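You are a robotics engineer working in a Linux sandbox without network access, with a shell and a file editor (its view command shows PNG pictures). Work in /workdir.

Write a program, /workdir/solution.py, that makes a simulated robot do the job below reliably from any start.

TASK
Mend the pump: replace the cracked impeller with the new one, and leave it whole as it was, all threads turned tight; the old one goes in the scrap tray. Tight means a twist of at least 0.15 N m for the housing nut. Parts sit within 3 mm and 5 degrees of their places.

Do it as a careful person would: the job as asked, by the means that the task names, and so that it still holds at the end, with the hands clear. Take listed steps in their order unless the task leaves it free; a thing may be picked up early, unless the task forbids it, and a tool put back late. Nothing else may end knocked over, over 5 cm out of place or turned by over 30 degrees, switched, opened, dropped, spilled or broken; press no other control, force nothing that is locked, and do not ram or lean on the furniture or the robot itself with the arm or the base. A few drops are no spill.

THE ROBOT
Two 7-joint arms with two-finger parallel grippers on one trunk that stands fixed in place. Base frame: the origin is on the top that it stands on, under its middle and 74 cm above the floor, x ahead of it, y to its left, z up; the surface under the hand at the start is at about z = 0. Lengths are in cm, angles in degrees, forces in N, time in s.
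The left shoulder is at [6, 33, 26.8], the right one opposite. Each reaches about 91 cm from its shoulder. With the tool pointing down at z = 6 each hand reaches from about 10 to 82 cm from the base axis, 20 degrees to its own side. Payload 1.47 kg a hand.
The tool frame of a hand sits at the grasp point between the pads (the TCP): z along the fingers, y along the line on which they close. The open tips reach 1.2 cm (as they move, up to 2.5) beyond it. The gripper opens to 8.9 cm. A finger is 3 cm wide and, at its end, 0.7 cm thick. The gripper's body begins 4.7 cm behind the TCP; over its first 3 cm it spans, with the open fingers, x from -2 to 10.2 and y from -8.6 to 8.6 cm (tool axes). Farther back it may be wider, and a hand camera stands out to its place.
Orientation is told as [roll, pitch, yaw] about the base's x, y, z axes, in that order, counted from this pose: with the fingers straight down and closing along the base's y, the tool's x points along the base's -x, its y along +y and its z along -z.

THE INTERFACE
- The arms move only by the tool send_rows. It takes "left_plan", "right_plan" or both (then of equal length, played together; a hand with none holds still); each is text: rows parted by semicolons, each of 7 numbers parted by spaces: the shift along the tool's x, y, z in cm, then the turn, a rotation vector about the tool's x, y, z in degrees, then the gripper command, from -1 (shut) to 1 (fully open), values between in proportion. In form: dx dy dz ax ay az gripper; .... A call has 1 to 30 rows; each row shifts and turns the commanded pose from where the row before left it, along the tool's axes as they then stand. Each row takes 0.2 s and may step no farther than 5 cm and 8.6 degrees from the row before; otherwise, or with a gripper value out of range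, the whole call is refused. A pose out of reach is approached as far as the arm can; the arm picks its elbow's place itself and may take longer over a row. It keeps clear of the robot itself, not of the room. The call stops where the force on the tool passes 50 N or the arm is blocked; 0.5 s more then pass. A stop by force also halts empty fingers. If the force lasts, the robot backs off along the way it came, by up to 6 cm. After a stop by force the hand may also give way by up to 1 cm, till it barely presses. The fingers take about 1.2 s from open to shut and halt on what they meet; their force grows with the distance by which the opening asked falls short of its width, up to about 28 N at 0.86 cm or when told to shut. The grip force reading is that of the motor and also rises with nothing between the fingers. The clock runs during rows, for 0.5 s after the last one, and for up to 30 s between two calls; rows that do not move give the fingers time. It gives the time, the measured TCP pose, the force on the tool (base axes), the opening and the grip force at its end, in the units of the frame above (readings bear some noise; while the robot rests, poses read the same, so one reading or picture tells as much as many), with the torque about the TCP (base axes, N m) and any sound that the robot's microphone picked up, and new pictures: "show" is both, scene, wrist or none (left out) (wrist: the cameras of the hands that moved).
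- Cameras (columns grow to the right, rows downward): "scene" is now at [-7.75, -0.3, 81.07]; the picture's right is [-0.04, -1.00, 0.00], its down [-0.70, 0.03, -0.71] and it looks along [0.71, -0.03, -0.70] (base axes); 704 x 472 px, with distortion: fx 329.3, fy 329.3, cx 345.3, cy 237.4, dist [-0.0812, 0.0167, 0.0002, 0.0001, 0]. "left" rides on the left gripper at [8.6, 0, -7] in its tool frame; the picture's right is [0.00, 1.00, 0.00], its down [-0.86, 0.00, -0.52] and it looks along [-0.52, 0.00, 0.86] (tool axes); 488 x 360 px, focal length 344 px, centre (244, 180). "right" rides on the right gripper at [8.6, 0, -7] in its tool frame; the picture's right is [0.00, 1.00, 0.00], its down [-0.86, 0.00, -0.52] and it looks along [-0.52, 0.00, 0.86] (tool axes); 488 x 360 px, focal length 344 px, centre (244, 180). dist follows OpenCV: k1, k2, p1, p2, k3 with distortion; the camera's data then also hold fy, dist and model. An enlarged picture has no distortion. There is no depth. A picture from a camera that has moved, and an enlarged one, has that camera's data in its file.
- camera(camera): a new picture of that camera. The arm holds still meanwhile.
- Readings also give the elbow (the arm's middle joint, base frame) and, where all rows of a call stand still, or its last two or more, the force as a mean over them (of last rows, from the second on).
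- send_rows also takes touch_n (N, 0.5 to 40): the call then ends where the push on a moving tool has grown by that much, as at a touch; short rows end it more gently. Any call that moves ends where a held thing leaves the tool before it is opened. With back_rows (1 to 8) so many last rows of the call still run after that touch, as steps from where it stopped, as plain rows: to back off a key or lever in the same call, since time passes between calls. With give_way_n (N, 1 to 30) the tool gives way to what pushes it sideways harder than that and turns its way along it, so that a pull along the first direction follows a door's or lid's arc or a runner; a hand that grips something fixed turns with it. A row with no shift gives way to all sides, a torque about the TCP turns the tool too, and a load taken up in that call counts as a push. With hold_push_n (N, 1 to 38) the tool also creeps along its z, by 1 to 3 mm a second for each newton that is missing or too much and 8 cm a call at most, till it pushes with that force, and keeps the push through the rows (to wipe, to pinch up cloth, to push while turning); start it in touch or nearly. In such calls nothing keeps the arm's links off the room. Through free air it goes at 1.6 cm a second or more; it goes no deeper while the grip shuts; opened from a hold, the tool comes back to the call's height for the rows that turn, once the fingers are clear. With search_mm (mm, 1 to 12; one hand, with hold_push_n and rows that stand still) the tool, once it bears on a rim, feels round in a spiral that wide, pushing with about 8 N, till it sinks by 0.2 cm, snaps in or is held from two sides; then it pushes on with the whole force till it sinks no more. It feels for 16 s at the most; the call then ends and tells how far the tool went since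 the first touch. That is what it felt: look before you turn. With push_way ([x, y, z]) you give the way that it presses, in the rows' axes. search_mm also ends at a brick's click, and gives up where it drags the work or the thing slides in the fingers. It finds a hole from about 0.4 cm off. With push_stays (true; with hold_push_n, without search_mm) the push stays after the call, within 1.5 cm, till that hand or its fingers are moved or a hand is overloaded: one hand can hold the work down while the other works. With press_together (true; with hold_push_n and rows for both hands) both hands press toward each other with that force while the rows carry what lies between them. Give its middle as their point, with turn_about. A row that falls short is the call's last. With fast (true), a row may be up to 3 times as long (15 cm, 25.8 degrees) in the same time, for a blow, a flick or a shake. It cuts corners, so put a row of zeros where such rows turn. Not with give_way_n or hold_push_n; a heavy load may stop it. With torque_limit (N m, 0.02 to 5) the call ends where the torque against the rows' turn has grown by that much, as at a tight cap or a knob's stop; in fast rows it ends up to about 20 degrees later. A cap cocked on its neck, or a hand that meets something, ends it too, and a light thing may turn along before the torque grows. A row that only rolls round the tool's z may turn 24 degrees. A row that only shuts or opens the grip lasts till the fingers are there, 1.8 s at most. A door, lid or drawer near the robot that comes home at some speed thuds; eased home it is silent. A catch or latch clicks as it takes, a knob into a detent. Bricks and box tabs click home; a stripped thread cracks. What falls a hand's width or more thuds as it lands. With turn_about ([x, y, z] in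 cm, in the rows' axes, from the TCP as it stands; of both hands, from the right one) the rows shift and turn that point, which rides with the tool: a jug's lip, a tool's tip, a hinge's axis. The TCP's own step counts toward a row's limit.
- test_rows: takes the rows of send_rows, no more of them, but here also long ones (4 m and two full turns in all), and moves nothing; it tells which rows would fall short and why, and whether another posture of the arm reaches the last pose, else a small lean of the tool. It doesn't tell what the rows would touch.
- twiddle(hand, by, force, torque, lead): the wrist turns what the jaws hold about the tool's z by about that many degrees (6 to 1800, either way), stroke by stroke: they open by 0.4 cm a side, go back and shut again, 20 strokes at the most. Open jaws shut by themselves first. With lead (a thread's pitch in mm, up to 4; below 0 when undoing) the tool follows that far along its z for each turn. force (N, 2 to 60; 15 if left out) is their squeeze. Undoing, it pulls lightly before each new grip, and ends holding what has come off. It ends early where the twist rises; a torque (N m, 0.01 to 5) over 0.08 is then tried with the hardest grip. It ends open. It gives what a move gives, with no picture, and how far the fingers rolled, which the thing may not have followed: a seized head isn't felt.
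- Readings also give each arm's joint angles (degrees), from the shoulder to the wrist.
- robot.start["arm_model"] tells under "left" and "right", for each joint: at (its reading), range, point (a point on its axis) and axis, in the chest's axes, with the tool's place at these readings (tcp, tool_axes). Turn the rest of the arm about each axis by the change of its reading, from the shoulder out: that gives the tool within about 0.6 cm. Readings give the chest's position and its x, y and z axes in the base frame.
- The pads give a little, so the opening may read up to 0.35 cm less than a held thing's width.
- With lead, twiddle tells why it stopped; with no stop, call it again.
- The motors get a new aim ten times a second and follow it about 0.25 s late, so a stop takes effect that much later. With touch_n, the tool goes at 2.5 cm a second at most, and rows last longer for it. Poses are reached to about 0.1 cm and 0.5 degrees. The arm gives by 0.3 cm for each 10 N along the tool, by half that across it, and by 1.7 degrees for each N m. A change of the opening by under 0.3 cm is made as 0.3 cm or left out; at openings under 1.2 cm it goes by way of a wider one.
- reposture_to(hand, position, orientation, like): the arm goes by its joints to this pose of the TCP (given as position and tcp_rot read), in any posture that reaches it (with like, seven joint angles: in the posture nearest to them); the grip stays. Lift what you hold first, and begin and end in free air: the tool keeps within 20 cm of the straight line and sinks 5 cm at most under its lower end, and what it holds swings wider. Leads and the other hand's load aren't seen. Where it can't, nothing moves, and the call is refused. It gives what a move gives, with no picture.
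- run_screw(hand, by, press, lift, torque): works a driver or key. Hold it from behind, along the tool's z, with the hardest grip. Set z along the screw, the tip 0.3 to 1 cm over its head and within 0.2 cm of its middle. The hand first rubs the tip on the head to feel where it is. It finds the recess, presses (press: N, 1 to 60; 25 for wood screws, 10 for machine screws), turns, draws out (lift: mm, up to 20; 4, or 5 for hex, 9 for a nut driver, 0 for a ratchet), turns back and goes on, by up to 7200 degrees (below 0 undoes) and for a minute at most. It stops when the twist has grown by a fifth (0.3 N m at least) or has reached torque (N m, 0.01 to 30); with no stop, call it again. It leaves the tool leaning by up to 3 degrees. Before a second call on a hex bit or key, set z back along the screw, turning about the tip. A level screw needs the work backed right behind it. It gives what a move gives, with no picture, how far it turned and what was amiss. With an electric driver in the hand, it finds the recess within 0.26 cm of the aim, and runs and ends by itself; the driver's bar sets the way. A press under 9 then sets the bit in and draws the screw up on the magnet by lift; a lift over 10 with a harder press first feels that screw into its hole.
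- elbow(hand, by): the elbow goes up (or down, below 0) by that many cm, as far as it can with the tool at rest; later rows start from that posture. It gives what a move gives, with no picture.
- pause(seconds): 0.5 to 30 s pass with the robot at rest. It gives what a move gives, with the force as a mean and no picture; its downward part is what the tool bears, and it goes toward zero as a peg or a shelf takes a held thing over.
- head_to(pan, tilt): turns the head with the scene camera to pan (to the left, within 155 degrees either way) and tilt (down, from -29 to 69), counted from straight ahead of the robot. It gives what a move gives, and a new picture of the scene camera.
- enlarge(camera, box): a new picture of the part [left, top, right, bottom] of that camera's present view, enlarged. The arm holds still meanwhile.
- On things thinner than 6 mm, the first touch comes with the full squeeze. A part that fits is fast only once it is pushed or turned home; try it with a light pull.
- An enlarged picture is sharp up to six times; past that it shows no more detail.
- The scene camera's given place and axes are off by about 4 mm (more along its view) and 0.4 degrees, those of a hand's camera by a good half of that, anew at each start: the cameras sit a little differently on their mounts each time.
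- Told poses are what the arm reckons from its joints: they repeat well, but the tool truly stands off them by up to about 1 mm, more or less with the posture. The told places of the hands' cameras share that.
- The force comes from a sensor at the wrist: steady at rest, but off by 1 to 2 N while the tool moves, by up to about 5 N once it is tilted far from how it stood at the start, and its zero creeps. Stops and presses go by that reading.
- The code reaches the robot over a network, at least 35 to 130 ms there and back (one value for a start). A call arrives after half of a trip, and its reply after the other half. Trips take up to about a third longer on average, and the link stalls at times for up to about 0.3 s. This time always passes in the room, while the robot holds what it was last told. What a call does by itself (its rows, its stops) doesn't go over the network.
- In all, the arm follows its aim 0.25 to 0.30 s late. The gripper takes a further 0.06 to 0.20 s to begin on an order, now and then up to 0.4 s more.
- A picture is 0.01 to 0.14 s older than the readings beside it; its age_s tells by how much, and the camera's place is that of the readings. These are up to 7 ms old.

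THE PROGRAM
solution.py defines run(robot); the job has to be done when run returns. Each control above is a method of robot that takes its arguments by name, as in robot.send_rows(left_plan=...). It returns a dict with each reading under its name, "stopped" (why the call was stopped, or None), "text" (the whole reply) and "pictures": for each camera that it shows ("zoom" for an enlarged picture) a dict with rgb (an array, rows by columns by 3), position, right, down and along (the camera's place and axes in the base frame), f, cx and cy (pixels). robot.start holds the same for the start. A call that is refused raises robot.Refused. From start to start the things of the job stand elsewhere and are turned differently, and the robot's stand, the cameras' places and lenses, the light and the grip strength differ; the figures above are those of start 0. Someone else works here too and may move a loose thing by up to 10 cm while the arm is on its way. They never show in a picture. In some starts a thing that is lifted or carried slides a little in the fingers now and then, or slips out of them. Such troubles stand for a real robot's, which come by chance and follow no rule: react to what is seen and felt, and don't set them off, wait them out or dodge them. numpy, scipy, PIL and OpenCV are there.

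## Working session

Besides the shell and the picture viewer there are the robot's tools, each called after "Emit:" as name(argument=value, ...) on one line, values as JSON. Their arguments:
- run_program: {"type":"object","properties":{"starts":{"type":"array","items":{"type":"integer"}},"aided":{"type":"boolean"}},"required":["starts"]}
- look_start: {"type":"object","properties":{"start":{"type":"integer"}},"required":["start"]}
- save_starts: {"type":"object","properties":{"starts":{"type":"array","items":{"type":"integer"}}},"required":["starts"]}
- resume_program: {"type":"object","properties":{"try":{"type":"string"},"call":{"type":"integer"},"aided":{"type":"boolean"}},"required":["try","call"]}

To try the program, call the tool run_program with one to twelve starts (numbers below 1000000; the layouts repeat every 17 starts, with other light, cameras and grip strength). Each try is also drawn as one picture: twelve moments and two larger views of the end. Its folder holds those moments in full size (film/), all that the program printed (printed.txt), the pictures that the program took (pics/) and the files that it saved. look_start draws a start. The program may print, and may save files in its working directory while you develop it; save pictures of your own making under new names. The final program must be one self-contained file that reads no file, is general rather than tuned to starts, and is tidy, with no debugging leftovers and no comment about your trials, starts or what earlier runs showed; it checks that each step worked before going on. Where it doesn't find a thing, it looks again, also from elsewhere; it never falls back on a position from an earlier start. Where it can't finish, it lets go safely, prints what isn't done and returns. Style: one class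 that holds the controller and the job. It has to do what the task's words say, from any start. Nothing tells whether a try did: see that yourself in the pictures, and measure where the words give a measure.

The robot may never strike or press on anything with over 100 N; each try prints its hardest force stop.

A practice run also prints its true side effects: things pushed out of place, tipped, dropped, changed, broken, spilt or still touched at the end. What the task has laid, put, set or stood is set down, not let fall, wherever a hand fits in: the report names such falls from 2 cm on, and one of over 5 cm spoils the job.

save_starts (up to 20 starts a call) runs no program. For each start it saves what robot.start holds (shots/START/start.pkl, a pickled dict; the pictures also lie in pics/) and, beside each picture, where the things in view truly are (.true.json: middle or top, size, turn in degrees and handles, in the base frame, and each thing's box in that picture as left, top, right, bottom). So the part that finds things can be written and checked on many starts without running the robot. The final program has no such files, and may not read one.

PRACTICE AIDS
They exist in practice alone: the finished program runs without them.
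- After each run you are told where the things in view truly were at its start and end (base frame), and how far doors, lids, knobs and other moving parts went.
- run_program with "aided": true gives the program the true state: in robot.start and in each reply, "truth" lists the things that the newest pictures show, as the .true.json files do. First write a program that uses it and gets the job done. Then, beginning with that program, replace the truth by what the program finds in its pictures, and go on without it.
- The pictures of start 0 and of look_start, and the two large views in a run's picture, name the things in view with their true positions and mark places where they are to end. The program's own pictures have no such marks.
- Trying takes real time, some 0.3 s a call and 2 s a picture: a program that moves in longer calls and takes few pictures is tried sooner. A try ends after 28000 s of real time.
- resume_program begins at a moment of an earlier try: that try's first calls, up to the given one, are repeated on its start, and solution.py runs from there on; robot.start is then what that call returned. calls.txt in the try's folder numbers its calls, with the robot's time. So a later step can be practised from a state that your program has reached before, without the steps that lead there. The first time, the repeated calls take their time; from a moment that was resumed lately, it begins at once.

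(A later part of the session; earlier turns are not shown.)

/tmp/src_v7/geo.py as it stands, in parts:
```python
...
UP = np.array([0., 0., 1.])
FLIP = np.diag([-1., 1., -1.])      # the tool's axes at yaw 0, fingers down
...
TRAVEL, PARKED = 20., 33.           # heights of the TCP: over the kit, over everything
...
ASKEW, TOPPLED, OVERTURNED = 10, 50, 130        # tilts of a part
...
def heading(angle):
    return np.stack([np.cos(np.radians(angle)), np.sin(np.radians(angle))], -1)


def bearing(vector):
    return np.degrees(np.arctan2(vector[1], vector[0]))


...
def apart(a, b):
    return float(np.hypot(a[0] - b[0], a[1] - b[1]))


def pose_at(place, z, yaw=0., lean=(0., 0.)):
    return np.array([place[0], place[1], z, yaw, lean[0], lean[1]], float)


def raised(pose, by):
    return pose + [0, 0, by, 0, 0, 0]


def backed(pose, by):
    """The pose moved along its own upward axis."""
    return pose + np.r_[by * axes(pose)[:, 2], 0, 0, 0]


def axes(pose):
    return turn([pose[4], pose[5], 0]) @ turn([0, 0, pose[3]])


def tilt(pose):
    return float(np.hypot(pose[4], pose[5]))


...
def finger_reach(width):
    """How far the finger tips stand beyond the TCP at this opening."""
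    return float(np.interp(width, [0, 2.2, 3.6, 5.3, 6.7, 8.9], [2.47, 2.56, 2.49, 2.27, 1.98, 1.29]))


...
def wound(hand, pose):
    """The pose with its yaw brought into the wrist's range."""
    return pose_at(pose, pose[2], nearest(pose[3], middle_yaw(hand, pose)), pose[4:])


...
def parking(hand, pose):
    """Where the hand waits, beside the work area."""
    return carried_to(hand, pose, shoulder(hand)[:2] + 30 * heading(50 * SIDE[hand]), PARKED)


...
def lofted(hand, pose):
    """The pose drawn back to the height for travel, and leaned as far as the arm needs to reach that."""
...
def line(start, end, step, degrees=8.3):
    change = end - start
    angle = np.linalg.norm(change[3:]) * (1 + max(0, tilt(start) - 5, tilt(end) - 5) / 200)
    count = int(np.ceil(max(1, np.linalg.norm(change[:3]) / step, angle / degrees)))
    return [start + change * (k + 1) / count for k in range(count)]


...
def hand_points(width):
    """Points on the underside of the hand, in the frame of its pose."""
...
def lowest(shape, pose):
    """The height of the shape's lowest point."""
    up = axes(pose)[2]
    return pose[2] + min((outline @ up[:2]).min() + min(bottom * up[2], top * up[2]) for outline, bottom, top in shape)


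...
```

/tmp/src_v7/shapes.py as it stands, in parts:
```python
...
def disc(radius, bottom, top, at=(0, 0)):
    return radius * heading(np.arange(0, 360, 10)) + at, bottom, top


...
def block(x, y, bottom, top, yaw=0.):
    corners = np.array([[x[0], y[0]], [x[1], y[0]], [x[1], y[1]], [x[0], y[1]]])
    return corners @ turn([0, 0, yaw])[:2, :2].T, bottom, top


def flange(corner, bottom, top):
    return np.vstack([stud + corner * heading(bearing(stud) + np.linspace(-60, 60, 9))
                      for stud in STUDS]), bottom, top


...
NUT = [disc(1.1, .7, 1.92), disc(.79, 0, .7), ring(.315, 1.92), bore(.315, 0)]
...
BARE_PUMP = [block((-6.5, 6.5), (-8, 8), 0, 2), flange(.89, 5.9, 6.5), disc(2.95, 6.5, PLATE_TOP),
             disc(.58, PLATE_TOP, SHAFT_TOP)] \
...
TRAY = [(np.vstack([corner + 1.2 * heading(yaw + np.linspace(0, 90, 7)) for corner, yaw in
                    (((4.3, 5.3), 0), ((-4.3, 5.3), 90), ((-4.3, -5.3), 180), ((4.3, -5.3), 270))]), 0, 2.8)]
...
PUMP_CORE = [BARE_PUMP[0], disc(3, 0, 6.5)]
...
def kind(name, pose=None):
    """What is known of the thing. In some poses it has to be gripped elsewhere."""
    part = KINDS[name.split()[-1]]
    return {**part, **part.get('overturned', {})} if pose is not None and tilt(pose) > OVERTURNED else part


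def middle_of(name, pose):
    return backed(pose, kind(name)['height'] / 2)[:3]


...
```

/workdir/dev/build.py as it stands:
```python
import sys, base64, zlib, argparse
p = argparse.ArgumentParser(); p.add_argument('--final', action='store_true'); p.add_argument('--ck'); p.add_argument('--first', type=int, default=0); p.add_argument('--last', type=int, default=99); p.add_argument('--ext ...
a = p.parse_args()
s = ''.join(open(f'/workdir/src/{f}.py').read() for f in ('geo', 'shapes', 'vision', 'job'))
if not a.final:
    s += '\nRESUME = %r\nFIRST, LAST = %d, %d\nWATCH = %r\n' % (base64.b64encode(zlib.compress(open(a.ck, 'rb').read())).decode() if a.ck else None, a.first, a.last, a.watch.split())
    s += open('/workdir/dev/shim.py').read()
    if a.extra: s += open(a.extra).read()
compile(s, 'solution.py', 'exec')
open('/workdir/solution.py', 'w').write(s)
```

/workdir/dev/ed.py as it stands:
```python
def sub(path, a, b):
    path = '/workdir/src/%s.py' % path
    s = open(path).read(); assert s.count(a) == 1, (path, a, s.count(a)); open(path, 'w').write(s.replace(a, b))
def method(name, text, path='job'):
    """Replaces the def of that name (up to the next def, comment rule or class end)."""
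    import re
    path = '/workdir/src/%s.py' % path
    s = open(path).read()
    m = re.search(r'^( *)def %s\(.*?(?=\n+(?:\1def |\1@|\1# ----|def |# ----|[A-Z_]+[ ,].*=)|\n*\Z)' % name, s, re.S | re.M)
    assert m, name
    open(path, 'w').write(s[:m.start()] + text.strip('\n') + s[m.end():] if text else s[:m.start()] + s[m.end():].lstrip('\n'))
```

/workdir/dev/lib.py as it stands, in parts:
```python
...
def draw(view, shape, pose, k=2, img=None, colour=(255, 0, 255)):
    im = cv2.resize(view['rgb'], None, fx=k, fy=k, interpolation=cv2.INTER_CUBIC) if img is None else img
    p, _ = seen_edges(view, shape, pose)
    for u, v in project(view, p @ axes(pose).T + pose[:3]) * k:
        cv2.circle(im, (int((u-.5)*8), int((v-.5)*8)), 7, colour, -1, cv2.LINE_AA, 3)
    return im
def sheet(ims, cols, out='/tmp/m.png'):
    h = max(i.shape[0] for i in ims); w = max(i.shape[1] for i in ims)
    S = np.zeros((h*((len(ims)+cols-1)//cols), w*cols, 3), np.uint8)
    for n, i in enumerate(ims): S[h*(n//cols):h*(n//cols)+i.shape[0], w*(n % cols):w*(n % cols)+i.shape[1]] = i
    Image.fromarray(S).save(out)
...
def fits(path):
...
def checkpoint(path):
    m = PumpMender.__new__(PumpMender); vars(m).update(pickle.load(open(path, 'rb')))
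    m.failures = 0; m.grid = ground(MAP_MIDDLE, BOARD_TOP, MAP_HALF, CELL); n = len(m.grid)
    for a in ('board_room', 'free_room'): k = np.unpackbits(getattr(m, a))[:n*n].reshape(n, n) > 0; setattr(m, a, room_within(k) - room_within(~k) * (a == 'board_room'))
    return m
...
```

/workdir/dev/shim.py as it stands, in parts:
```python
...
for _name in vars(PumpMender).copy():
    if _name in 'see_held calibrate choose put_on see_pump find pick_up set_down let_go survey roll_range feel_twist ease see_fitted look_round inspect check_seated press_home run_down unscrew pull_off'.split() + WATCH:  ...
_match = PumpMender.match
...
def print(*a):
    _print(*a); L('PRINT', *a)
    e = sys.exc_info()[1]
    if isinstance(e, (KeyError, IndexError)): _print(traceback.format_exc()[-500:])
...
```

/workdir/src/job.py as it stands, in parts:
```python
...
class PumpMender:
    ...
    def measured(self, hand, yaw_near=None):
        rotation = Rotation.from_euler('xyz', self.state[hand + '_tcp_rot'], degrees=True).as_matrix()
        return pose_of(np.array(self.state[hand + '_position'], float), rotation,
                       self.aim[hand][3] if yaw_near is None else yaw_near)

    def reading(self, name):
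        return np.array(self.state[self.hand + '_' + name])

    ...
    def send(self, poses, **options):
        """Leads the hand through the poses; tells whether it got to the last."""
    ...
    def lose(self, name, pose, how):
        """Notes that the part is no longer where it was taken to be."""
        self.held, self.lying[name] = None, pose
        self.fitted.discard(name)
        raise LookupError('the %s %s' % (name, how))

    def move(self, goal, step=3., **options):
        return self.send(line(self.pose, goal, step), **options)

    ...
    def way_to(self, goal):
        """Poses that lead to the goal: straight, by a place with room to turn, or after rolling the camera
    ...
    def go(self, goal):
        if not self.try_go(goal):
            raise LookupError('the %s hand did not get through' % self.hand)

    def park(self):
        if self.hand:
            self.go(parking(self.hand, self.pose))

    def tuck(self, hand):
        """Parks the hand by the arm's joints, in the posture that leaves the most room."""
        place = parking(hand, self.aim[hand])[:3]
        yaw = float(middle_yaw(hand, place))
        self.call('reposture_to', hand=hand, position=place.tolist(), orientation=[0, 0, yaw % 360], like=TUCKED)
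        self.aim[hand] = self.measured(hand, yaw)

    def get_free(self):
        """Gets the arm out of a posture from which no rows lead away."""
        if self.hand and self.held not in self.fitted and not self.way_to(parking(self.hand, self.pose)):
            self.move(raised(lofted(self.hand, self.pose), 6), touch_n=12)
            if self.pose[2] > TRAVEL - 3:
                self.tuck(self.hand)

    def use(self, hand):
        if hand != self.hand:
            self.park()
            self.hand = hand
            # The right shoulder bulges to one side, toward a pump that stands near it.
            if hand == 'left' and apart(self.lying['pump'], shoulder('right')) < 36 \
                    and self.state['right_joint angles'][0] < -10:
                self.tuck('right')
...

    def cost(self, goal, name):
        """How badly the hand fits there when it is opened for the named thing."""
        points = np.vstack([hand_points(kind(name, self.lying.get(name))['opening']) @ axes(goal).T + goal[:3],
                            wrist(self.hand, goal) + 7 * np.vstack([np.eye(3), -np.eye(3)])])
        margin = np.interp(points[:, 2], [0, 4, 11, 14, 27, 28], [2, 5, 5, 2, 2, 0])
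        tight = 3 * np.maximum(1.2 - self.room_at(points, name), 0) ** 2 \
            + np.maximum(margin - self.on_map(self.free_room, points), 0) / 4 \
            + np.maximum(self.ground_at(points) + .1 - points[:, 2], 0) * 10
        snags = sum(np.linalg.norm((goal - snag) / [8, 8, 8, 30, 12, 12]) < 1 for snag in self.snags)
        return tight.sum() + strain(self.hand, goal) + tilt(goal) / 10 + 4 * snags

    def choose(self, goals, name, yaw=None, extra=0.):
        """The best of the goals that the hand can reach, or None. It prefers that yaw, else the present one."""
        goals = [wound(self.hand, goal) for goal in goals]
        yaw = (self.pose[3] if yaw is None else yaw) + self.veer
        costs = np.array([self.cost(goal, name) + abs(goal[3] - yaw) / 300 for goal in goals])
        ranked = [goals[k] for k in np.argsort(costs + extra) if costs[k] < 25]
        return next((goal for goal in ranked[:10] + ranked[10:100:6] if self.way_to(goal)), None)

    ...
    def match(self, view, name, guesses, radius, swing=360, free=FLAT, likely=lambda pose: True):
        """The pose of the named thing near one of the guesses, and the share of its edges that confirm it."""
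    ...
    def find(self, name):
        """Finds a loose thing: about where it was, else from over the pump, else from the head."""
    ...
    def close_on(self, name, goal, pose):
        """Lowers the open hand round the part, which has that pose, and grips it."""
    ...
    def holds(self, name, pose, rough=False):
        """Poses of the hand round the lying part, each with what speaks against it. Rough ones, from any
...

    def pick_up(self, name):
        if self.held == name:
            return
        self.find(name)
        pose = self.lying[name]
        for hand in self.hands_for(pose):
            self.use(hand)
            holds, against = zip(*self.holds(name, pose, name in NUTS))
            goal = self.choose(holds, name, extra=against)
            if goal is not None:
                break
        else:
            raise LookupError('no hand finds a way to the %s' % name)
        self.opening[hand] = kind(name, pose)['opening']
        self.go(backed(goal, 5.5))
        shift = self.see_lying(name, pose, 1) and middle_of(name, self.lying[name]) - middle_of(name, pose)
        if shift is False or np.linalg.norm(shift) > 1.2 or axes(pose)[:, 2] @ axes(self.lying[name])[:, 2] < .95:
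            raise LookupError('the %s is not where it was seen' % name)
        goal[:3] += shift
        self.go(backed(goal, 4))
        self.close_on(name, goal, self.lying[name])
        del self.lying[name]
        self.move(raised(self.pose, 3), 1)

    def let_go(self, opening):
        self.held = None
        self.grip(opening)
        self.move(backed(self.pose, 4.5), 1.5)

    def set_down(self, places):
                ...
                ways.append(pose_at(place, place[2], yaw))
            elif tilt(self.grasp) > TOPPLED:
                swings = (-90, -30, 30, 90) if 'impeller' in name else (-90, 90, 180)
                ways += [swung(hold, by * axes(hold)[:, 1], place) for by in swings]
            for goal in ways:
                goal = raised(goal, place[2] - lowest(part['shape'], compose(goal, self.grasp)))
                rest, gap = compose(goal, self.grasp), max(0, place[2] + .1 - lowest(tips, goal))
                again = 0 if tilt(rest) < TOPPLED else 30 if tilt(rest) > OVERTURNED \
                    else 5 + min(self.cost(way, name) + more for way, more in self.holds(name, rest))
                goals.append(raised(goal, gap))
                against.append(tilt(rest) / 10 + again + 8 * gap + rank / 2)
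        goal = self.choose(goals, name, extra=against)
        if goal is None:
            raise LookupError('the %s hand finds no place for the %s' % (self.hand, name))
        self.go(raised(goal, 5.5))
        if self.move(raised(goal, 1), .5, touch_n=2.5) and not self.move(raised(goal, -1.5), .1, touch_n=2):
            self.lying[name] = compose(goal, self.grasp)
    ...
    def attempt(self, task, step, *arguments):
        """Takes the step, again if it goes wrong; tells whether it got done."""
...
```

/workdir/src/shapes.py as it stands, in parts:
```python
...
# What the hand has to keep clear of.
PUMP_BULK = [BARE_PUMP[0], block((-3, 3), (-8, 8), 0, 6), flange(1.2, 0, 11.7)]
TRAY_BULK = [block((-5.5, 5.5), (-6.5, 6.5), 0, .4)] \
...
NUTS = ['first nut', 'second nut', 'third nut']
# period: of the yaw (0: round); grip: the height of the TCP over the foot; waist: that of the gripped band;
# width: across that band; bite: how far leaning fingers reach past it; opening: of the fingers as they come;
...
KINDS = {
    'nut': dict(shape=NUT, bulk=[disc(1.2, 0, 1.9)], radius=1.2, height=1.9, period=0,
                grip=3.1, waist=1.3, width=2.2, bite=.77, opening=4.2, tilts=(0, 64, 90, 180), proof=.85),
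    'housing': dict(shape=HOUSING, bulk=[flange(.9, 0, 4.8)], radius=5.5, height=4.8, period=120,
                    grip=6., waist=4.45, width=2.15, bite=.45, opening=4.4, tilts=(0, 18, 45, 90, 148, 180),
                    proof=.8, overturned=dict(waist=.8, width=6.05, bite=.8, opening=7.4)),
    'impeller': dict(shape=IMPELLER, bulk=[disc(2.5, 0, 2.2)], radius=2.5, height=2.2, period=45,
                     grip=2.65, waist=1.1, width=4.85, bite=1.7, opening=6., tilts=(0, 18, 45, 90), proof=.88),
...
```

```bash
cd /workdir && python3 - <<'E'
exec(open('dev/lib.py').read())
F = fits('runs/041_start133'); d = F[35]
print(d['n'], d['lying'], d['pose'])
import re
for r in sorted(glob.glob('runs/041_*')+glob.glob('runs/039_*')):
    m = checkpoint(r + '/ck01.pkl'); 
    t = re.search(r'scrap tray (\[.*?\]) t\S+ y(\S+?)(;|$)', open(r+'/log.txt').read(), re.M)
    print(r[5:], m.lying.get('tray', np.zeros(6))[:4].round(1), t and t.groups()[:2])
ims=[]
for k in (35, 37, 40):
    d=F[k]; im = draw(d['view'], d['shape'], d['pose'], 1); ims.append(draw(d['view'], TRAY, d['lying']['tray'], 1, im, (0,255,0)))
F = fits('runs/041_start130')
for k in (37, 44, 45):
    d=F[k]; ims.append(draw(d['view'], d['shape'], d['pose'], 1))
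sheet(ims, 3)
E
```

```text
36 {'pump': array([25.923, -9.982,  0.9  , -0.105,  0.   ,  0.   ]), 'tray': array([ 30.145,   8.984,   0.9  , -33.347,   0.   ,   0.   ]), 'first nut': array([ 38.  , -15.  ,   0.92, 180.  ,   0.  ,   0.  ]), 'second nut': array([ 34.699,   4.4  ,   2.   , 436.311,  87.444, -21.298])} [ 34.896   4.46    2.    435.572  87.162 -22.425]
039_start300 [ 81.3  -9.2   0.9 -89.9] None
039_start301 [38.6 16.2  0.9 -0.1] None
039_start302 [37.8 12.2  0.9 -0.4] None
039_start303 [ 29.6   8.7   0.9 -33.5] None
039_start304 [79.8 -7.9  0.9 89.9] None
039_start305 [34.4  7.6  0.9 -0.1] None
039_start306 [ 81.7  -9.4   0.9 -88.6] None
039_start307 [ 81.2  -8.7   0.9 -90.3] None
039_start308 [33.  20.8  0.9 -0.2] None
039_start309 [ 30.   -2.8   0.9 -84.8] None
039_start310 [ 81.8  -9.2   0.9 -89.9] None
039_start311 [39.7 21.1  0.9 -2.8] None
041_start126 [34.2 15.7  0.9 -0.4] ('[34.0, 16.5, 2.3]', '-90.0')
041_start127 [81.7 -9.8  0.9 89.7] ('[81.5, -9.0, 2.3]', '-180.0')
041_start128 [39.2 16.1  0.9  0.3] ('[39.0, 16.5, 2.3]', '-90.0')
041_start129 [35.9  3.1  0.9  3.8] ('[35.4, 3.2, 2.3]', '-86.0')
041_start130 [ 81.6  -8.9   0.9 -89.9] ('[81.5, -9.0, 2.3]', '180.0')
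041_start131 [38.6 17.   0.9  1. ] ('[39.0, 16.5, 2.3]', '-90.0')
041_start132 [38.9 12.1  0.9  0. ] ('[39.0, 11.5, 2.3]', '-90.0')
041_start133 [ 30.1   9.    0.9 -33.3] ('[29.9, 8.5, 2.3]', '57.0')
041_start134 [82.2 -8.3  0.9 89.6] ('[81.5, -9.0, 2.3]', '180.0')
041_start135 [34.   6.7  0.9  0.2] ('[34.0, 6.5, 2.3]', '-90.0')
041_start136 [ 80.9  -8.6   0.9 -89.9] ('[81.5, -9.0, 2.3]', '180.0')
041_start137 [80.5 -9.   0.9 89.3] ('[81.5, -9.0, 2.3]', '-180.0')
```

View /tmp/m.png

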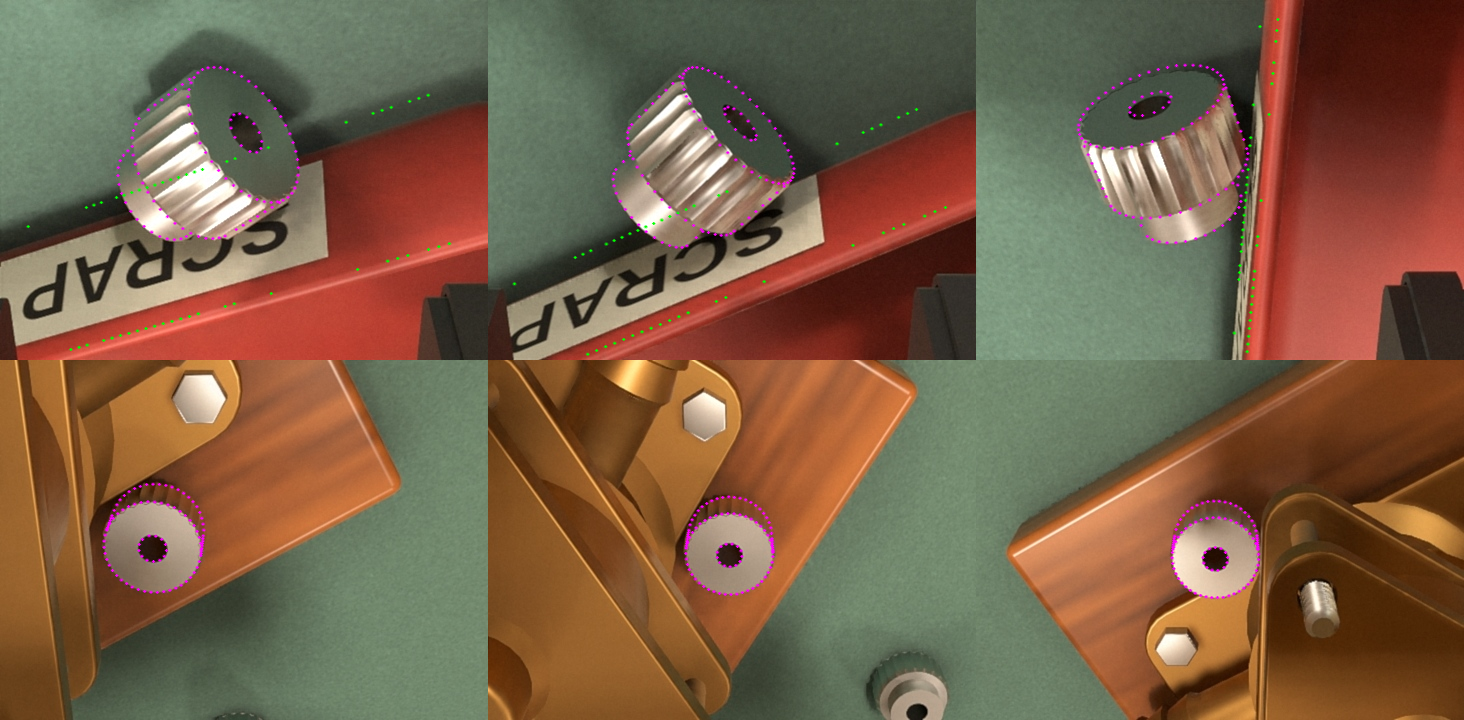

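```bash
cd /workdir && python3 - <<'E'
import re,glob,numpy as np
# weight of each part: force before closing vs after the lift in pick_up
W={}
for r in glob.glob('runs/039_*')+glob.glob('runs/038_*')+glob.glob('runs/041_*'):
    name=None; hist=[]
    for l in open(r+'/log.txt'):
        if l.startswith('> pick_up'): name=l[10:].strip(); hist=[]
        m=re.match(r'\s+(\d+) send .* F \[(.*?)\] Tz \S+ w (\S+) j7 \S+ (foot)?',l)
        if m and name:
            hist.append((float(m[2].split(',')[2]), float(m[3]), bool(m[4])))
            if m[4]:
                if len(hist)>3 and not hist[-2][2]: W.setdefault(name.split()[-1],[]).append(round(hist[-4][0]-hist[-1][0],1))
                name=None
for k,v in W.items(): print(k, sorted(v))
E
ls runs | grep -E "^03[0-8]" | tr '\n' ' '; grep -l "GAVE UP" runs/03[0-9]*/printed.txt
```

```text
impeller [0.0, 0.0, 0.1, 0.1, 0.2, 0.2, 0.2, 0.3, 0.3, 0.3, 0.3, 0.3, 0.3, 0.3, 0.4, 0.4, 0.4, 0.4, 0.4, 0.4, 0.5, 0.5, 0.5, 0.5, 0.5, 0.5, 0.5, 0.5, 0.5, 0.5, 0.6, 0.6, 0.6, 0.6, 0.6, 0.6, 0.6, 0.6, 0.6, 0.6, 0.6, 0.7, 0.7, 0.7, 0.8, 0.8, 0.8, 0.8, 0.8, 0.9, 1.1, 2.1]
housing [2.4, 2.5, 2.6, 2.7, 2.7, 2.7, 2.8, 2.8, 2.9, 2.9, 2.9, 3.0, 3.0, 3.0, 3.1, 3.3]
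nut [-0.3, -0.1, 0.0, 0.0, 0.0, 0.1, 0.1, 0.1, 0.1, 0.1, 0.1, 0.1, 0.1, 0.1, 0.2, 0.2, 0.2, 0.2, 0.2, 0.2, 0.2, 0.2, 0.2, 0.2, 0.2, 0.2, 0.2, 0.3, 0.3, 0.3, 0.3, 0.3, 0.3, 0.3, 0.3, 0.3, 0.3, 0.3, 0.3, 0.3, 0.3, 0.3, 0.3, 0.3, 0.3, 0.4, 0.4, 0.4, 0.4, 0.4, 0.4, 0.4, 0.4, 0.4, 0.4, 0.4, 0.4, 0.4, 0.4, 0.4, 0.4, 0.4, 0.4, 0.4, 0.4, 0.4, 0.4, 0.4, 0.4, 0.4, 0.4, 0.5, 0.5, 0.5, 0.5, 0.5, 0.5, 0.5, 0.5, 0.5, 0.5, 0.5, 0.5, 0.5, 0.5, 0.5, 0.5, 0.5, 0.5, 0.5, 0.6, 0.6, 0.6, 0.6, 0.6, 0.6, 0.6, 0.6, 0.6, 0.6, 0.6, 0.6, 0.6, 0.6, 0.7, 0.7, 0.7, 0.7, 0.7, 0.7, 0.7, 0.7, 0.7, 0.8, 0.8, 0.8, 0.8, 0.9, 1.9]
030_start123 030_start130 030_start131 030_start132 030_start133 031_start105 031_start108 031_start134 031_start135 031_start136 031_start137 031_start138 031_start139 031_start140 031_start141 031_start205 031_start210 032_start139 033_start105 033_start134 033_start139 033_start142 033_start143 033_start156 033_start159 033_start210 034_start156 035_start144 035_start145 035_start146 035_start147 035_start148 035_start149 035_start150 035_start151 036_start145 037_start146 037_start147 037_start148 037_start149 037_start150 037_start151 038_start147 038_start149 038_start150 038_start151 038_start152 038_start153 038_start154 038_start155 runs/030_start123/printed.txt
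runs/030_start130/printed.txt
runs/030_start132/printed.txt
runs/031_start105/printed.txt
runs/031_start134/printed.txt
runs/031_start139/printed.txt
runs/031_start210/printed.txt
runs/033_start142/printed.txt
runs/033_start156/printed.txt
runs/035_start145/printed.txt
runs/035_start146/printed.txt
runs/035_start147/printed.txt
runs/035_start148/printed.txt
runs/035_start150/printed.txt
runs/035_start151/printed.txt
runs/037_start147/printed.txt
runs/037_start149/printed.txt
runs/037_start150/printed.txt
runs/037_start151/printed.txt
runs/038_start150/printed.txt
runs/039_start305/printed.txt
```

```bash
cd /workdir && python3 - <<'E'
exec(open('dev/ed.py').read())
method('get_free', '''
    def get_free(self):
        """Gives the arm a new posture if no rows lead away from this one, and before every third attempt."""
        if not self.hand or self.held in self.fitted:
            return
        if not self.way_to(parking(self.hand, self.pose)):
            self.move(raised(lofted(self.hand, self.pose), 6), touch_n=12)
        elif self.failures % 3 == 0:
            self.park()
        else:
            return
        if self.pose[2] > TRAVEL - 3:
            self.tuck(self.hand)
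''')
sub('job', '''    def cost(self, goal, name):
        """How badly the hand fits there when it is opened for the named thing."""
        points = np.vstack([hand_points(kind(name, self.lying.get(name))['opening']) @ axes(goal).T + goal[:3],
''', '''    def cost(self, goal, name, shut=False):
        """How badly the hand fits there when it is shut, or opened for the named thing."""
        opening = 0 if shut else kind(name, self.lying.get(name))['opening']
        points = np.vstack([hand_points(opening) @ axes(goal).T + goal[:3],
''')
sub('job', 'def choose(self, goals, name, yaw=None, extra=0.):', 'def choose(self, goals, name, yaw=None, extra=0., shut=False):')
sub('job', 'self.cost(goal, name) + abs(goal[3] - yaw) / 300', 'self.cost(goal, name, shut) + abs(goal[3] - yaw) / 300')
sub('job', '''    def pick_up(self, name):
        if self.held == name:
            return
        self.find(name)
        pose = self.lying[name]
''', '''    def hold_cost(self, name, pose):
        """What speaks against the best hold on a part that lies so."""
        return min(self.cost(hold, name) + against for hold, against in self.holds(name, pose))

    def draw_out(self, name):
        """Draws a part that lies too near another thing into the open, under the shut finger tips."""
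        pose, middle = self.lying[name], middle_of(name, self.lying[name])
        shifts = [pose_at(2.5 * heading(way), 0) for way in range(0, 360, 30)]
        costs = [self.hold_cost(name, pose + shift) for shift in shifts]
        if min(costs) > self.hold_cost(name, pose) - 4:
            return
        shift, top = shifts[np.argmin(costs)], 2 * middle[2] - lowest(kind(name)['shape'], pose)
        goal = self.choose([backed(pose_at(middle, top, yaw, by * heading(bearing(shift) + 90)), finger_reach(0))
                            for yaw in range(0, 360, 15) for by in (0, 15, 30, 45)], name, shut=True)
        if goal is not None:
            self.opening[self.hand] = 0
            self.go(backed(goal, 3))
            if not self.move(backed(goal, -.5), .12, touch_n=3):
                self.send(line(self.pose, self.pose + shift, .25), hold_push_n=5,
                          push_way=(-UP @ axes(self.pose) @ FLIP).tolist())
                self.aim[self.hand], self.lying[name] = self.measured(self.hand), pose + .7 * shift
            self.move(backed(self.pose, 4))
            self.find(name)

    def pick_up(self, name):
        if self.held == name:
            return
        self.find(name)
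        if self.failures and 'tray' in self.lying and apart(self.lying[name], self.lying['tray']) < 12:
            self.find('tray')
        if self.failures > 1:
            self.draw_out(name)
        pose = self.lying[name]
''')
sub('job', '''        self.close_on(name, goal, self.lying[name])
        del self.lying[name]
        self.move(raised(self.pose, 3), 1)
''', '''        idle, pose = self.reading('wrist_force')[2], self.lying[name]
        self.close_on(name, goal, pose)
        del self.lying[name]
        self.move(raised(self.pose, 3), 1)
        if idle - self.reading('wrist_force')[2] > kind(name)['weight'] + 1:
            self.move(goal, .3, touch_n=6)
            self.let_go(kind(name, pose)['opening'])
            self.snags.append(goal)
            self.lose(name, pose, 'did not come up alone')
''')
sub('job', "else 5 + min(self.cost(way, name) + more for way, more in self.holds(name, rest))", "else 5 + self.hold_cost(name, rest)")
sub('job', '''                again = 0 if tilt(rest) < TOPPLED else 30 if tilt(rest) > OVERTURNED \\
                    else 5 + self.hold_cost(name, rest)''', '''                again = 0 if tilt(rest) < TOPPLED else 30 if tilt(rest) > OVERTURNED else 5 + self.hold_cost(name, rest)''')
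sub('shapes', "radius=1.2, height=1.9, period=0,", "radius=1.2, height=1.9, period=0, weight=.35,")
sub('shapes', "radius=5.5, height=4.8, period=120,", "radius=5.5, height=4.8, period=120, weight=2.9,")
sub('shapes', "radius=2.5, height=2.2, period=45,", "radius=2.5, height=2.2, period=45, weight=.45,")
sub('shapes', "# period: of the yaw (0: round); grip: the height of the TCP over the foot; waist: that of the gripped band;", "# period: of the yaw (0: round); weight: in N; grip: the TCP's height over the foot; waist: that of the gripped band;")
E
awk 'length>120{print FILENAME": "FNR": "length}' src/*.py
sed -i "s/pull_off'.split()/pull_off draw_out tuck'.split()/" dev/shim.py
python3 dev/mkres.py 041_start130 "third nut"; grep -n "DROP" -A6 runs/041_start130/log.txt | cut -c1-150 | tail -8;  tail -5 runs/041_start130/calls.txt
```

```text
resume at call 274
--
310:DROP third nut [ 63.65  -6.71  17.02 -76.13   4.78   6.2 ]
311-   271 send 421.2 r [63.91, -7.05, 20.04] [-4.9, 6.1, -75.6] F [0.5, 0.2, 0.1] Tz 0.02 w 3.39 j7 -92.2   ['heard: thud']
312-   272 send 422.6 r [63.92, -7.14, 20.03] [-4.9, 6.1, -75.6] F [0.4, 0.5, 0.0] Tz 0.02 w 0.0 j7 -92.3   
313-    TRUTH housing nut [62.6, -5.1, 4.1] t0 y-77.0
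314-   274 send 423.4 r [63.92, -7.14, 20.03] [-4.9, 6.1, -75.6] F [0.4, 0.3, -0.2] Tz 0.02 w 0.0 j7 -92.3 foot 6.36  
315-PRINT To take off the third nut: the third nut slipped out of the fingers.
316-> pick_up third nut
396 625.9 s send_rows
397 627.6 s send_rows
398 627.7 s enlarge
399 628.6 s test_rows
400 634.2 s send_rows
```

Emit:
resume_program(try="041_start130", call=274, aided=true)

```text
start 130: the program ran to its end; ended at 845 s after 248 calls; force stops 0; side effects: none; picture: runs/042_start130/film.png
truly, at the start (base frame, cm): impeller middle [69.4, 13.9, 1.6], turned 109.0 degrees; pump housing middle [60.0, -2.2, 9.9], turned -180.0 degrees; housing nut middle [60.0, -5.6, 11.5], turned -180.0 degrees; housing nut middle [64.0, 1.3, 11.5], turned -180.0 degrees; housing nut middle [56.0, 1.3, 11.5], turned -180.0 degrees; scrap tray top [81.5, -9.0, 1.3], turned 180.0 degrees; striped t-shirt middle [47.0, -31.8, 3.9], its own corners (two of the hem, then the upper outer ends) [[46.5, -39.9, 0.6], [44.7, -32.3, 0.5], [56.8, -30.2, 0.5], [39.7, -37.9, 0.7]], the middle of its top edge [52.3, -22.8, 0.5], 17% lying open; water pump body middle [60.0, -1.0, 6.4], turned 180.0 degrees; white washing basket middle [48.0, -32.7, 4.5], turned 180.0 degrees; water pump kit board middle [60.0, -3.0, 0.5], turned 180.0 degrees
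truly, at the end (base frame, cm): impeller middle [69.4, 14.0, 1.6], turned 110.0 degrees; pump housing middle [60.0, -2.1, 9.9], turned -180.0 degrees; housing nut middle [46.2, -1.1, 1.9], turned -4.0 degrees; housing nut middle [60.1, -13.1, 1.9], turned -12.0 degrees; housing nut middle [62.6, -5.1, 4.1], turned -77.0 degrees; scrap tray top [81.5, -9.0, 1.3], turned -180.0 degrees; blue enamel mug middle [33.4, -79.8, 16.0], turned -30.0 degrees; egg middle [55.0, -77.0, 14.1], turned 20.0 degrees; striped t-shirt middle [47.0, -31.8, 3.9], its own corners (two of the hem, then the upper outer ends) [[46.5, -39.9, 0.6], [44.7, -32.3, 0.5], [56.8, -30.2, 0.5], [39.7, -37.9, 0.7]], the middle of its top edge [52.3, -22.8, 0.5], 17% lying open; white washing basket middle [48.0, -32.7, 4.5], turned 180.0 degrees
To take off the third nut: the third nut is not in sight.
To take off the third nut: no hand finds a way to the third nut.
To take off the third nut: no hand finds a way to the third nut.
To take off the third nut: no hand finds a way to the third nut.
To take off the third nut: no hand finds a way to the third nut.
To take off the third nut: no hand finds a way to the third nut.
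To take off the third nut: no hand finds a way to the third nut.
To take off the third nut: no hand finds a way to the third nut.
To take off the third nut: no hand finds a way to the third nut.
To take off the third nut: no hand finds a way to the third nut.
To take off the third nut: no hand finds a way to the third nut.
To take off the third nut: no hand finds a way to the third nut.
GAVE UP 3
end 844.6
```

```bash
cd /workdir && grep -v "^   test" runs/042_start130/log.txt | grep -v "send.*F \[" | cut -c1-170 | sed -n '1,25p'; grep -A4 "draw_out" runs/042_start130/log.txt | head -12; python3 - <<'E'
exec(open('dev/lib.py').read())
m = checkpoint('runs/041_start130/ck03.pkl'); m.hand='right'; name='third nut'; m.fitted.discard(name)
pose = m.lying[name] = pose_at((62.45,-5.05),2.92,90)
print(m.hold_cost(name,pose), [round(m.hold_cost(name, pose+pose_at(2.5*heading(w),0)),1) for w in range(0,360,30)])
shift=pose_at(2.5*heading(-30),0); middle=middle_of(name,pose); top=2*middle[2]-lowest(NUT,pose)
for by in (0,15,30,45,60):
    gs=[wound('right',backed(pose_at(middle, top, yaw, by * heading(bearing(shift) + 90)), finger_reach(0))) for yaw in range(0,360,15)]
    print(by, np.round([m.cost(g,name,True) for g in gs]).astype(int))
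E
```

```text
DROP
== step 3
> pick_up third nut
> find third nut
> inspect third nut 3
> choose third nut
    goal [ 63.92  -7.14  15.9  -90.     0.     0.  ] cost 0.0
    TRUTH impeller [69.4, 14.0, 1.6] t12 y110.0; pump housing [60.0, -2.1, 9.9] t0 y-180.0; housing nut [46.2, -1.1, 1.9] t0 y-4.0; housing nut [60.1, -13.1, 1.9] t180 y-
    match 1 third nut r 3 [63.92 -7.14  0.9   0.    0.    0.  ] q 0.00 moved [0. 0. 0.] 0.0s n 1
    match 2 third nut r 3 [62.46 -5.08  2.92 91.04  0.    0.  ] q 0.72 moved [-1.46  2.05  2.  ] 3.6s n 170
> inspect third nut 3 -90.0
> choose third nut
    goal [  63.92   -7.14   15.9  -210.      0.      0.  ] cost 0.0
    match 3 third nut r 3 [63.92 -7.14  0.9   0.    0.    0.  ] q 0.00 moved [0. 0. 0.] 0.0s n 1
    match 4 third nut r 3 [ 63.38  -4.55   4.   406.19  64.95 -62.3 ] q 0.48 moved [-0.55  2.59  3.08] 1.2s n 68
> look_round third nut
    match 5 third nut r 2.6 [ 71.38 -37.7    0.     0.     0.     0.  ] q 0.00 moved [0. 0. 0.] 0.0s n 1
    match 6 third nut r 2.6 [ 71.9  -39.41   1.1  193.87 -21.58  87.37] q 0.60 moved [ 0.53 -1.74  1.08] 0.9s n 34
    match 7 third nut r 2.6 [81.08 11.    0.9  -2.84  0.    0.  ] q 0.58 moved [1.12 0.34 0.  ] 0.0s n 1
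    match 8 third nut r 2.6 [ 79.81  10.85   1.61 185.85  -6.52  63.67] q 0.67 moved [-0.14  0.19  0.69] 1.5s n 68
    match 9 third nut r 2.6 [ 82.38 -16.35   0.9    0.     0.     0.  ] q 0.00 moved [0. 0. 0.] 0.0s n 1
    match 10 third nut r 2.6 [ 80.35 -15.06   0.71  93.96  63.85   4.42] q 0.57 moved [-2.01  1.28 -0.21] 2.3s n 102
    match 11 third nut r 2.6 [ 77.75 -16.39   0.9    0.     0.     0.  ] q 0.00 moved [0. 0. 0.] 0.0s n 1
    match 12 third nut r 2.6 [ 77.37 -14.45   1.61  91.93  63.96   2.16] q 0.62 moved [-0.36  1.92  0.69] 2.4s n 102
    match 13 third nut r 2.6 [ 89.44 -15.92   0.9    0.     0.     0.  ] q 0.00 moved [0. 0. 0.] 0.0s n 1
> draw_out third nut
> choose third nut
    goal None cost 
> choose third nut
    goal None cost 
--
> draw_out third nut
> choose third nut
    goal None cost 
> choose third nut
    goal None cost 
--
91.4491091895787 [np.float64(57.2), np.float64(121.7), np.float64(194.4), np.float64(213.4), np.float64(227.1), np.float64(128.6), np.float64(48.4), np.float64(21.9), np.float64(14.0), np.float64(6.8), np.float64(8.5), np.float64(24.7)]
0 [108 133 146 104  85  82  71  62  59  66  82  98 100 116 123 107  89  96  93  84  71  83  94 107]
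15 [62 70 85 69 60 52 49 50 45 38 40 50 57 55 60 64 62 55 53 52 51 44 48 53]
30 [44 59 65 47 40 40 42 44 40 39 37 38 41 44 43 41 41 39 42 43 40 38 37 39]
45 [67 82 89 69 62 62 64 66 68 68 66 67 72 69 67 63 61 61 63 65 67 65 64 64]
60 [113 128 134 118 112 111 119 132 158 175 184 175 157 147 121 113 111 109 110 110 111 111 109 109]
```

```bash
cd /workdir && cat > /tmp/p.py <<'E'
exec(open('dev/lib.py').read())
F = [d for d in fits('runs/041_start130') if d['name']=='pump' and d['q']>.85][:6]
S = [block((-2.7,2.7),(-5.6,5.6),2,2.5), disc(3.2,2.5,5.9), block((-1.3,1.3),(-8,8),2.9,5.5)]
ims=[]
for d in F[:4]:
    im=None
    for s in S: im=draw(d['view'], [s], d['pose'], 1.6, im)
    ims.append(im)
sheet(ims,2)
E
python3 /tmp/p.py
```

```text
(no output)
```

View /tmp/m.png

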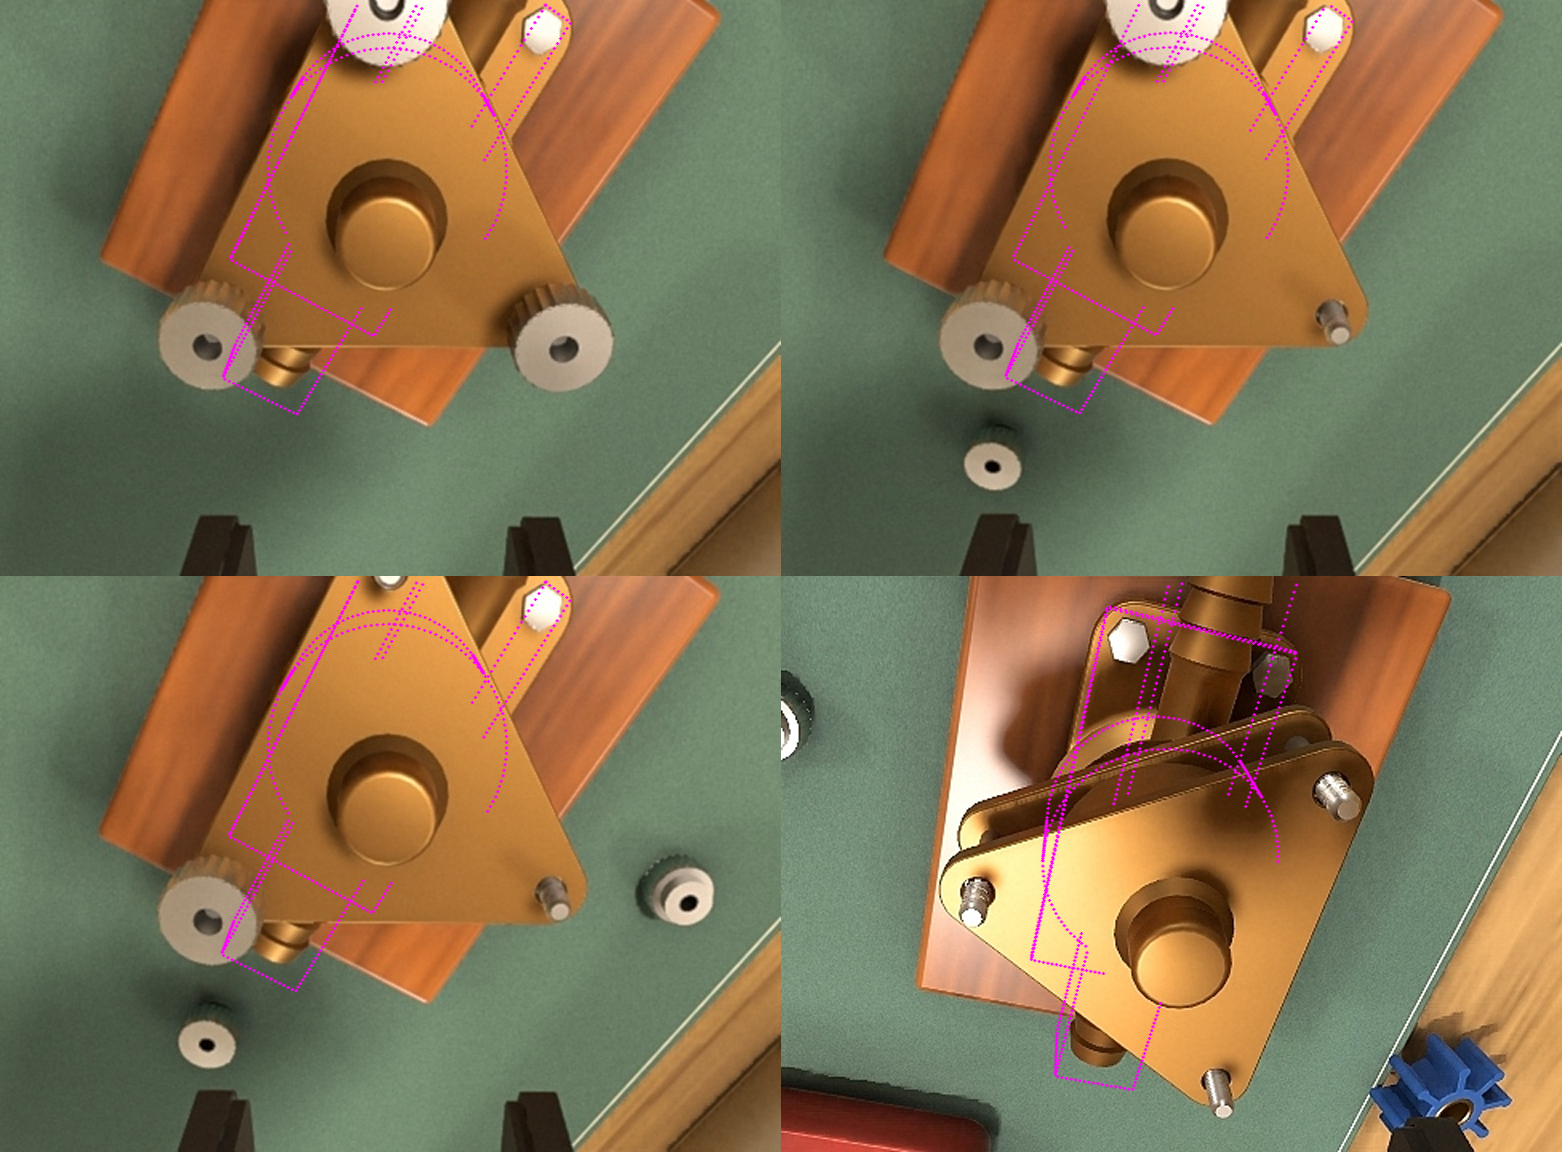

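```bash
cd /workdir && python3 - <<'E'
exec(open('dev/ed.py').read())
sub('shapes', "PUMP_BULK = [BARE_PUMP[0], block((-3, 3), (-8, 8), 0, 6), flange(1.2, 0, 11.7)]",
 "PUMP_BULK = [*PUMP_CORE, block((-2.9, 2.9), (-5.7, 5.7), 0, 2.7), block((-1.1, 1.1), (-8, 8), 0, 5.5),\n             flange(.9, 5.9, 11.6)]")
exec(open('dev/lib.py').read())
m = checkpoint('runs/041_start130/ck03.pkl'); m.hand='right'; name='third nut'; m.fitted.discard(name)
pose = m.lying[name] = pose_at((62.45,-5.05),2.92,90)
H = sorted([(m.cost(h,name), a, h) for h,a in m.holds(name,pose,True)], key=lambda t:t[0]+t[1])
for c,a,h in H[:4]: print(round(c,1), a, h)
print(m.hold_cost(name,pose), [int(m.hold_cost(name, pose+pose_at(2.5*heading(w),0))) for w in range(0,360,30)])
middle=middle_of(name,pose); top=2*middle[2]-lowest(NUT,pose)
for way in (-30,-60):
  for by in (0,15,30,45,60):
    gs=[wound('right',backed(pose_at(middle, top, yaw, by * heading(way + 90)), finger_reach(0))) for yaw in range(0,360,15)]
    print(by, np.round([m.cost(g,name,True) for g in gs]).astype(int))
E
```

```text
12.8 4.0 [  62.45   -5.85    6.02 -270.      0.      0.  ]
14.6 4.0 [  62.724   -5.802    6.02  -250.       0.       0.   ]
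18.6 5.0 [  62.175   -5.986    5.931 -270.       4.437   -8.962]
24.5 0.0 [  62.45   -5.05    6.02 -250.      0.      0.  ]
24.492382008679325 [20, 45, 59, 83, 88, 47, 24, 16, 8, 4, 4, 6]
0 [ 61  86 103  66  55  45  31  21  20  27  44  54  56  68  82  66  56  55  50  41  30  42  51  62]
15 [26 39 54 43 34 26 23 20 14  9  9 16 23 25 29 38 37 27 25 21 18 14 17 19]
30 [18 32 41 24 19 19 19 17 16 15 14 15 15 17 18 18 20 18 18 17 15 15 14 15]
45 [48 62 69 51 47 47 47 46 47 48 48 50 53 49 47 46 46 46 46 46 46 46 46 46]
60 [ 99 113 119 102  98  97 104 118 143 160 170 163 143 132 106  97  96  96  96  96  96  96  96  97]
0 [ 61  86 103  66  55  45  31  21  20  27  44  54  56  68  82  66  56  55  50  41  30  42  51  62]
15 [27 39 57 40 26 24 21 14 11 11 11 17 23 24 33 36 26 24 20 17 14 15 17 21]
30 [ 9 26 36 19 11 14 12  8  7  6  5  5  7 10 13 15 10 13 10  8  6  6  5  5]
45 [10 24 30 14  9  9  9  9  9  9  8  8  9  8  8  8  8  8  8  8  8  7  8  8]
60 [19 33 39 23 18 39 54 63 80 76 58 40 34 21 17 17 16 17 17 17 16 17 17 17]
```

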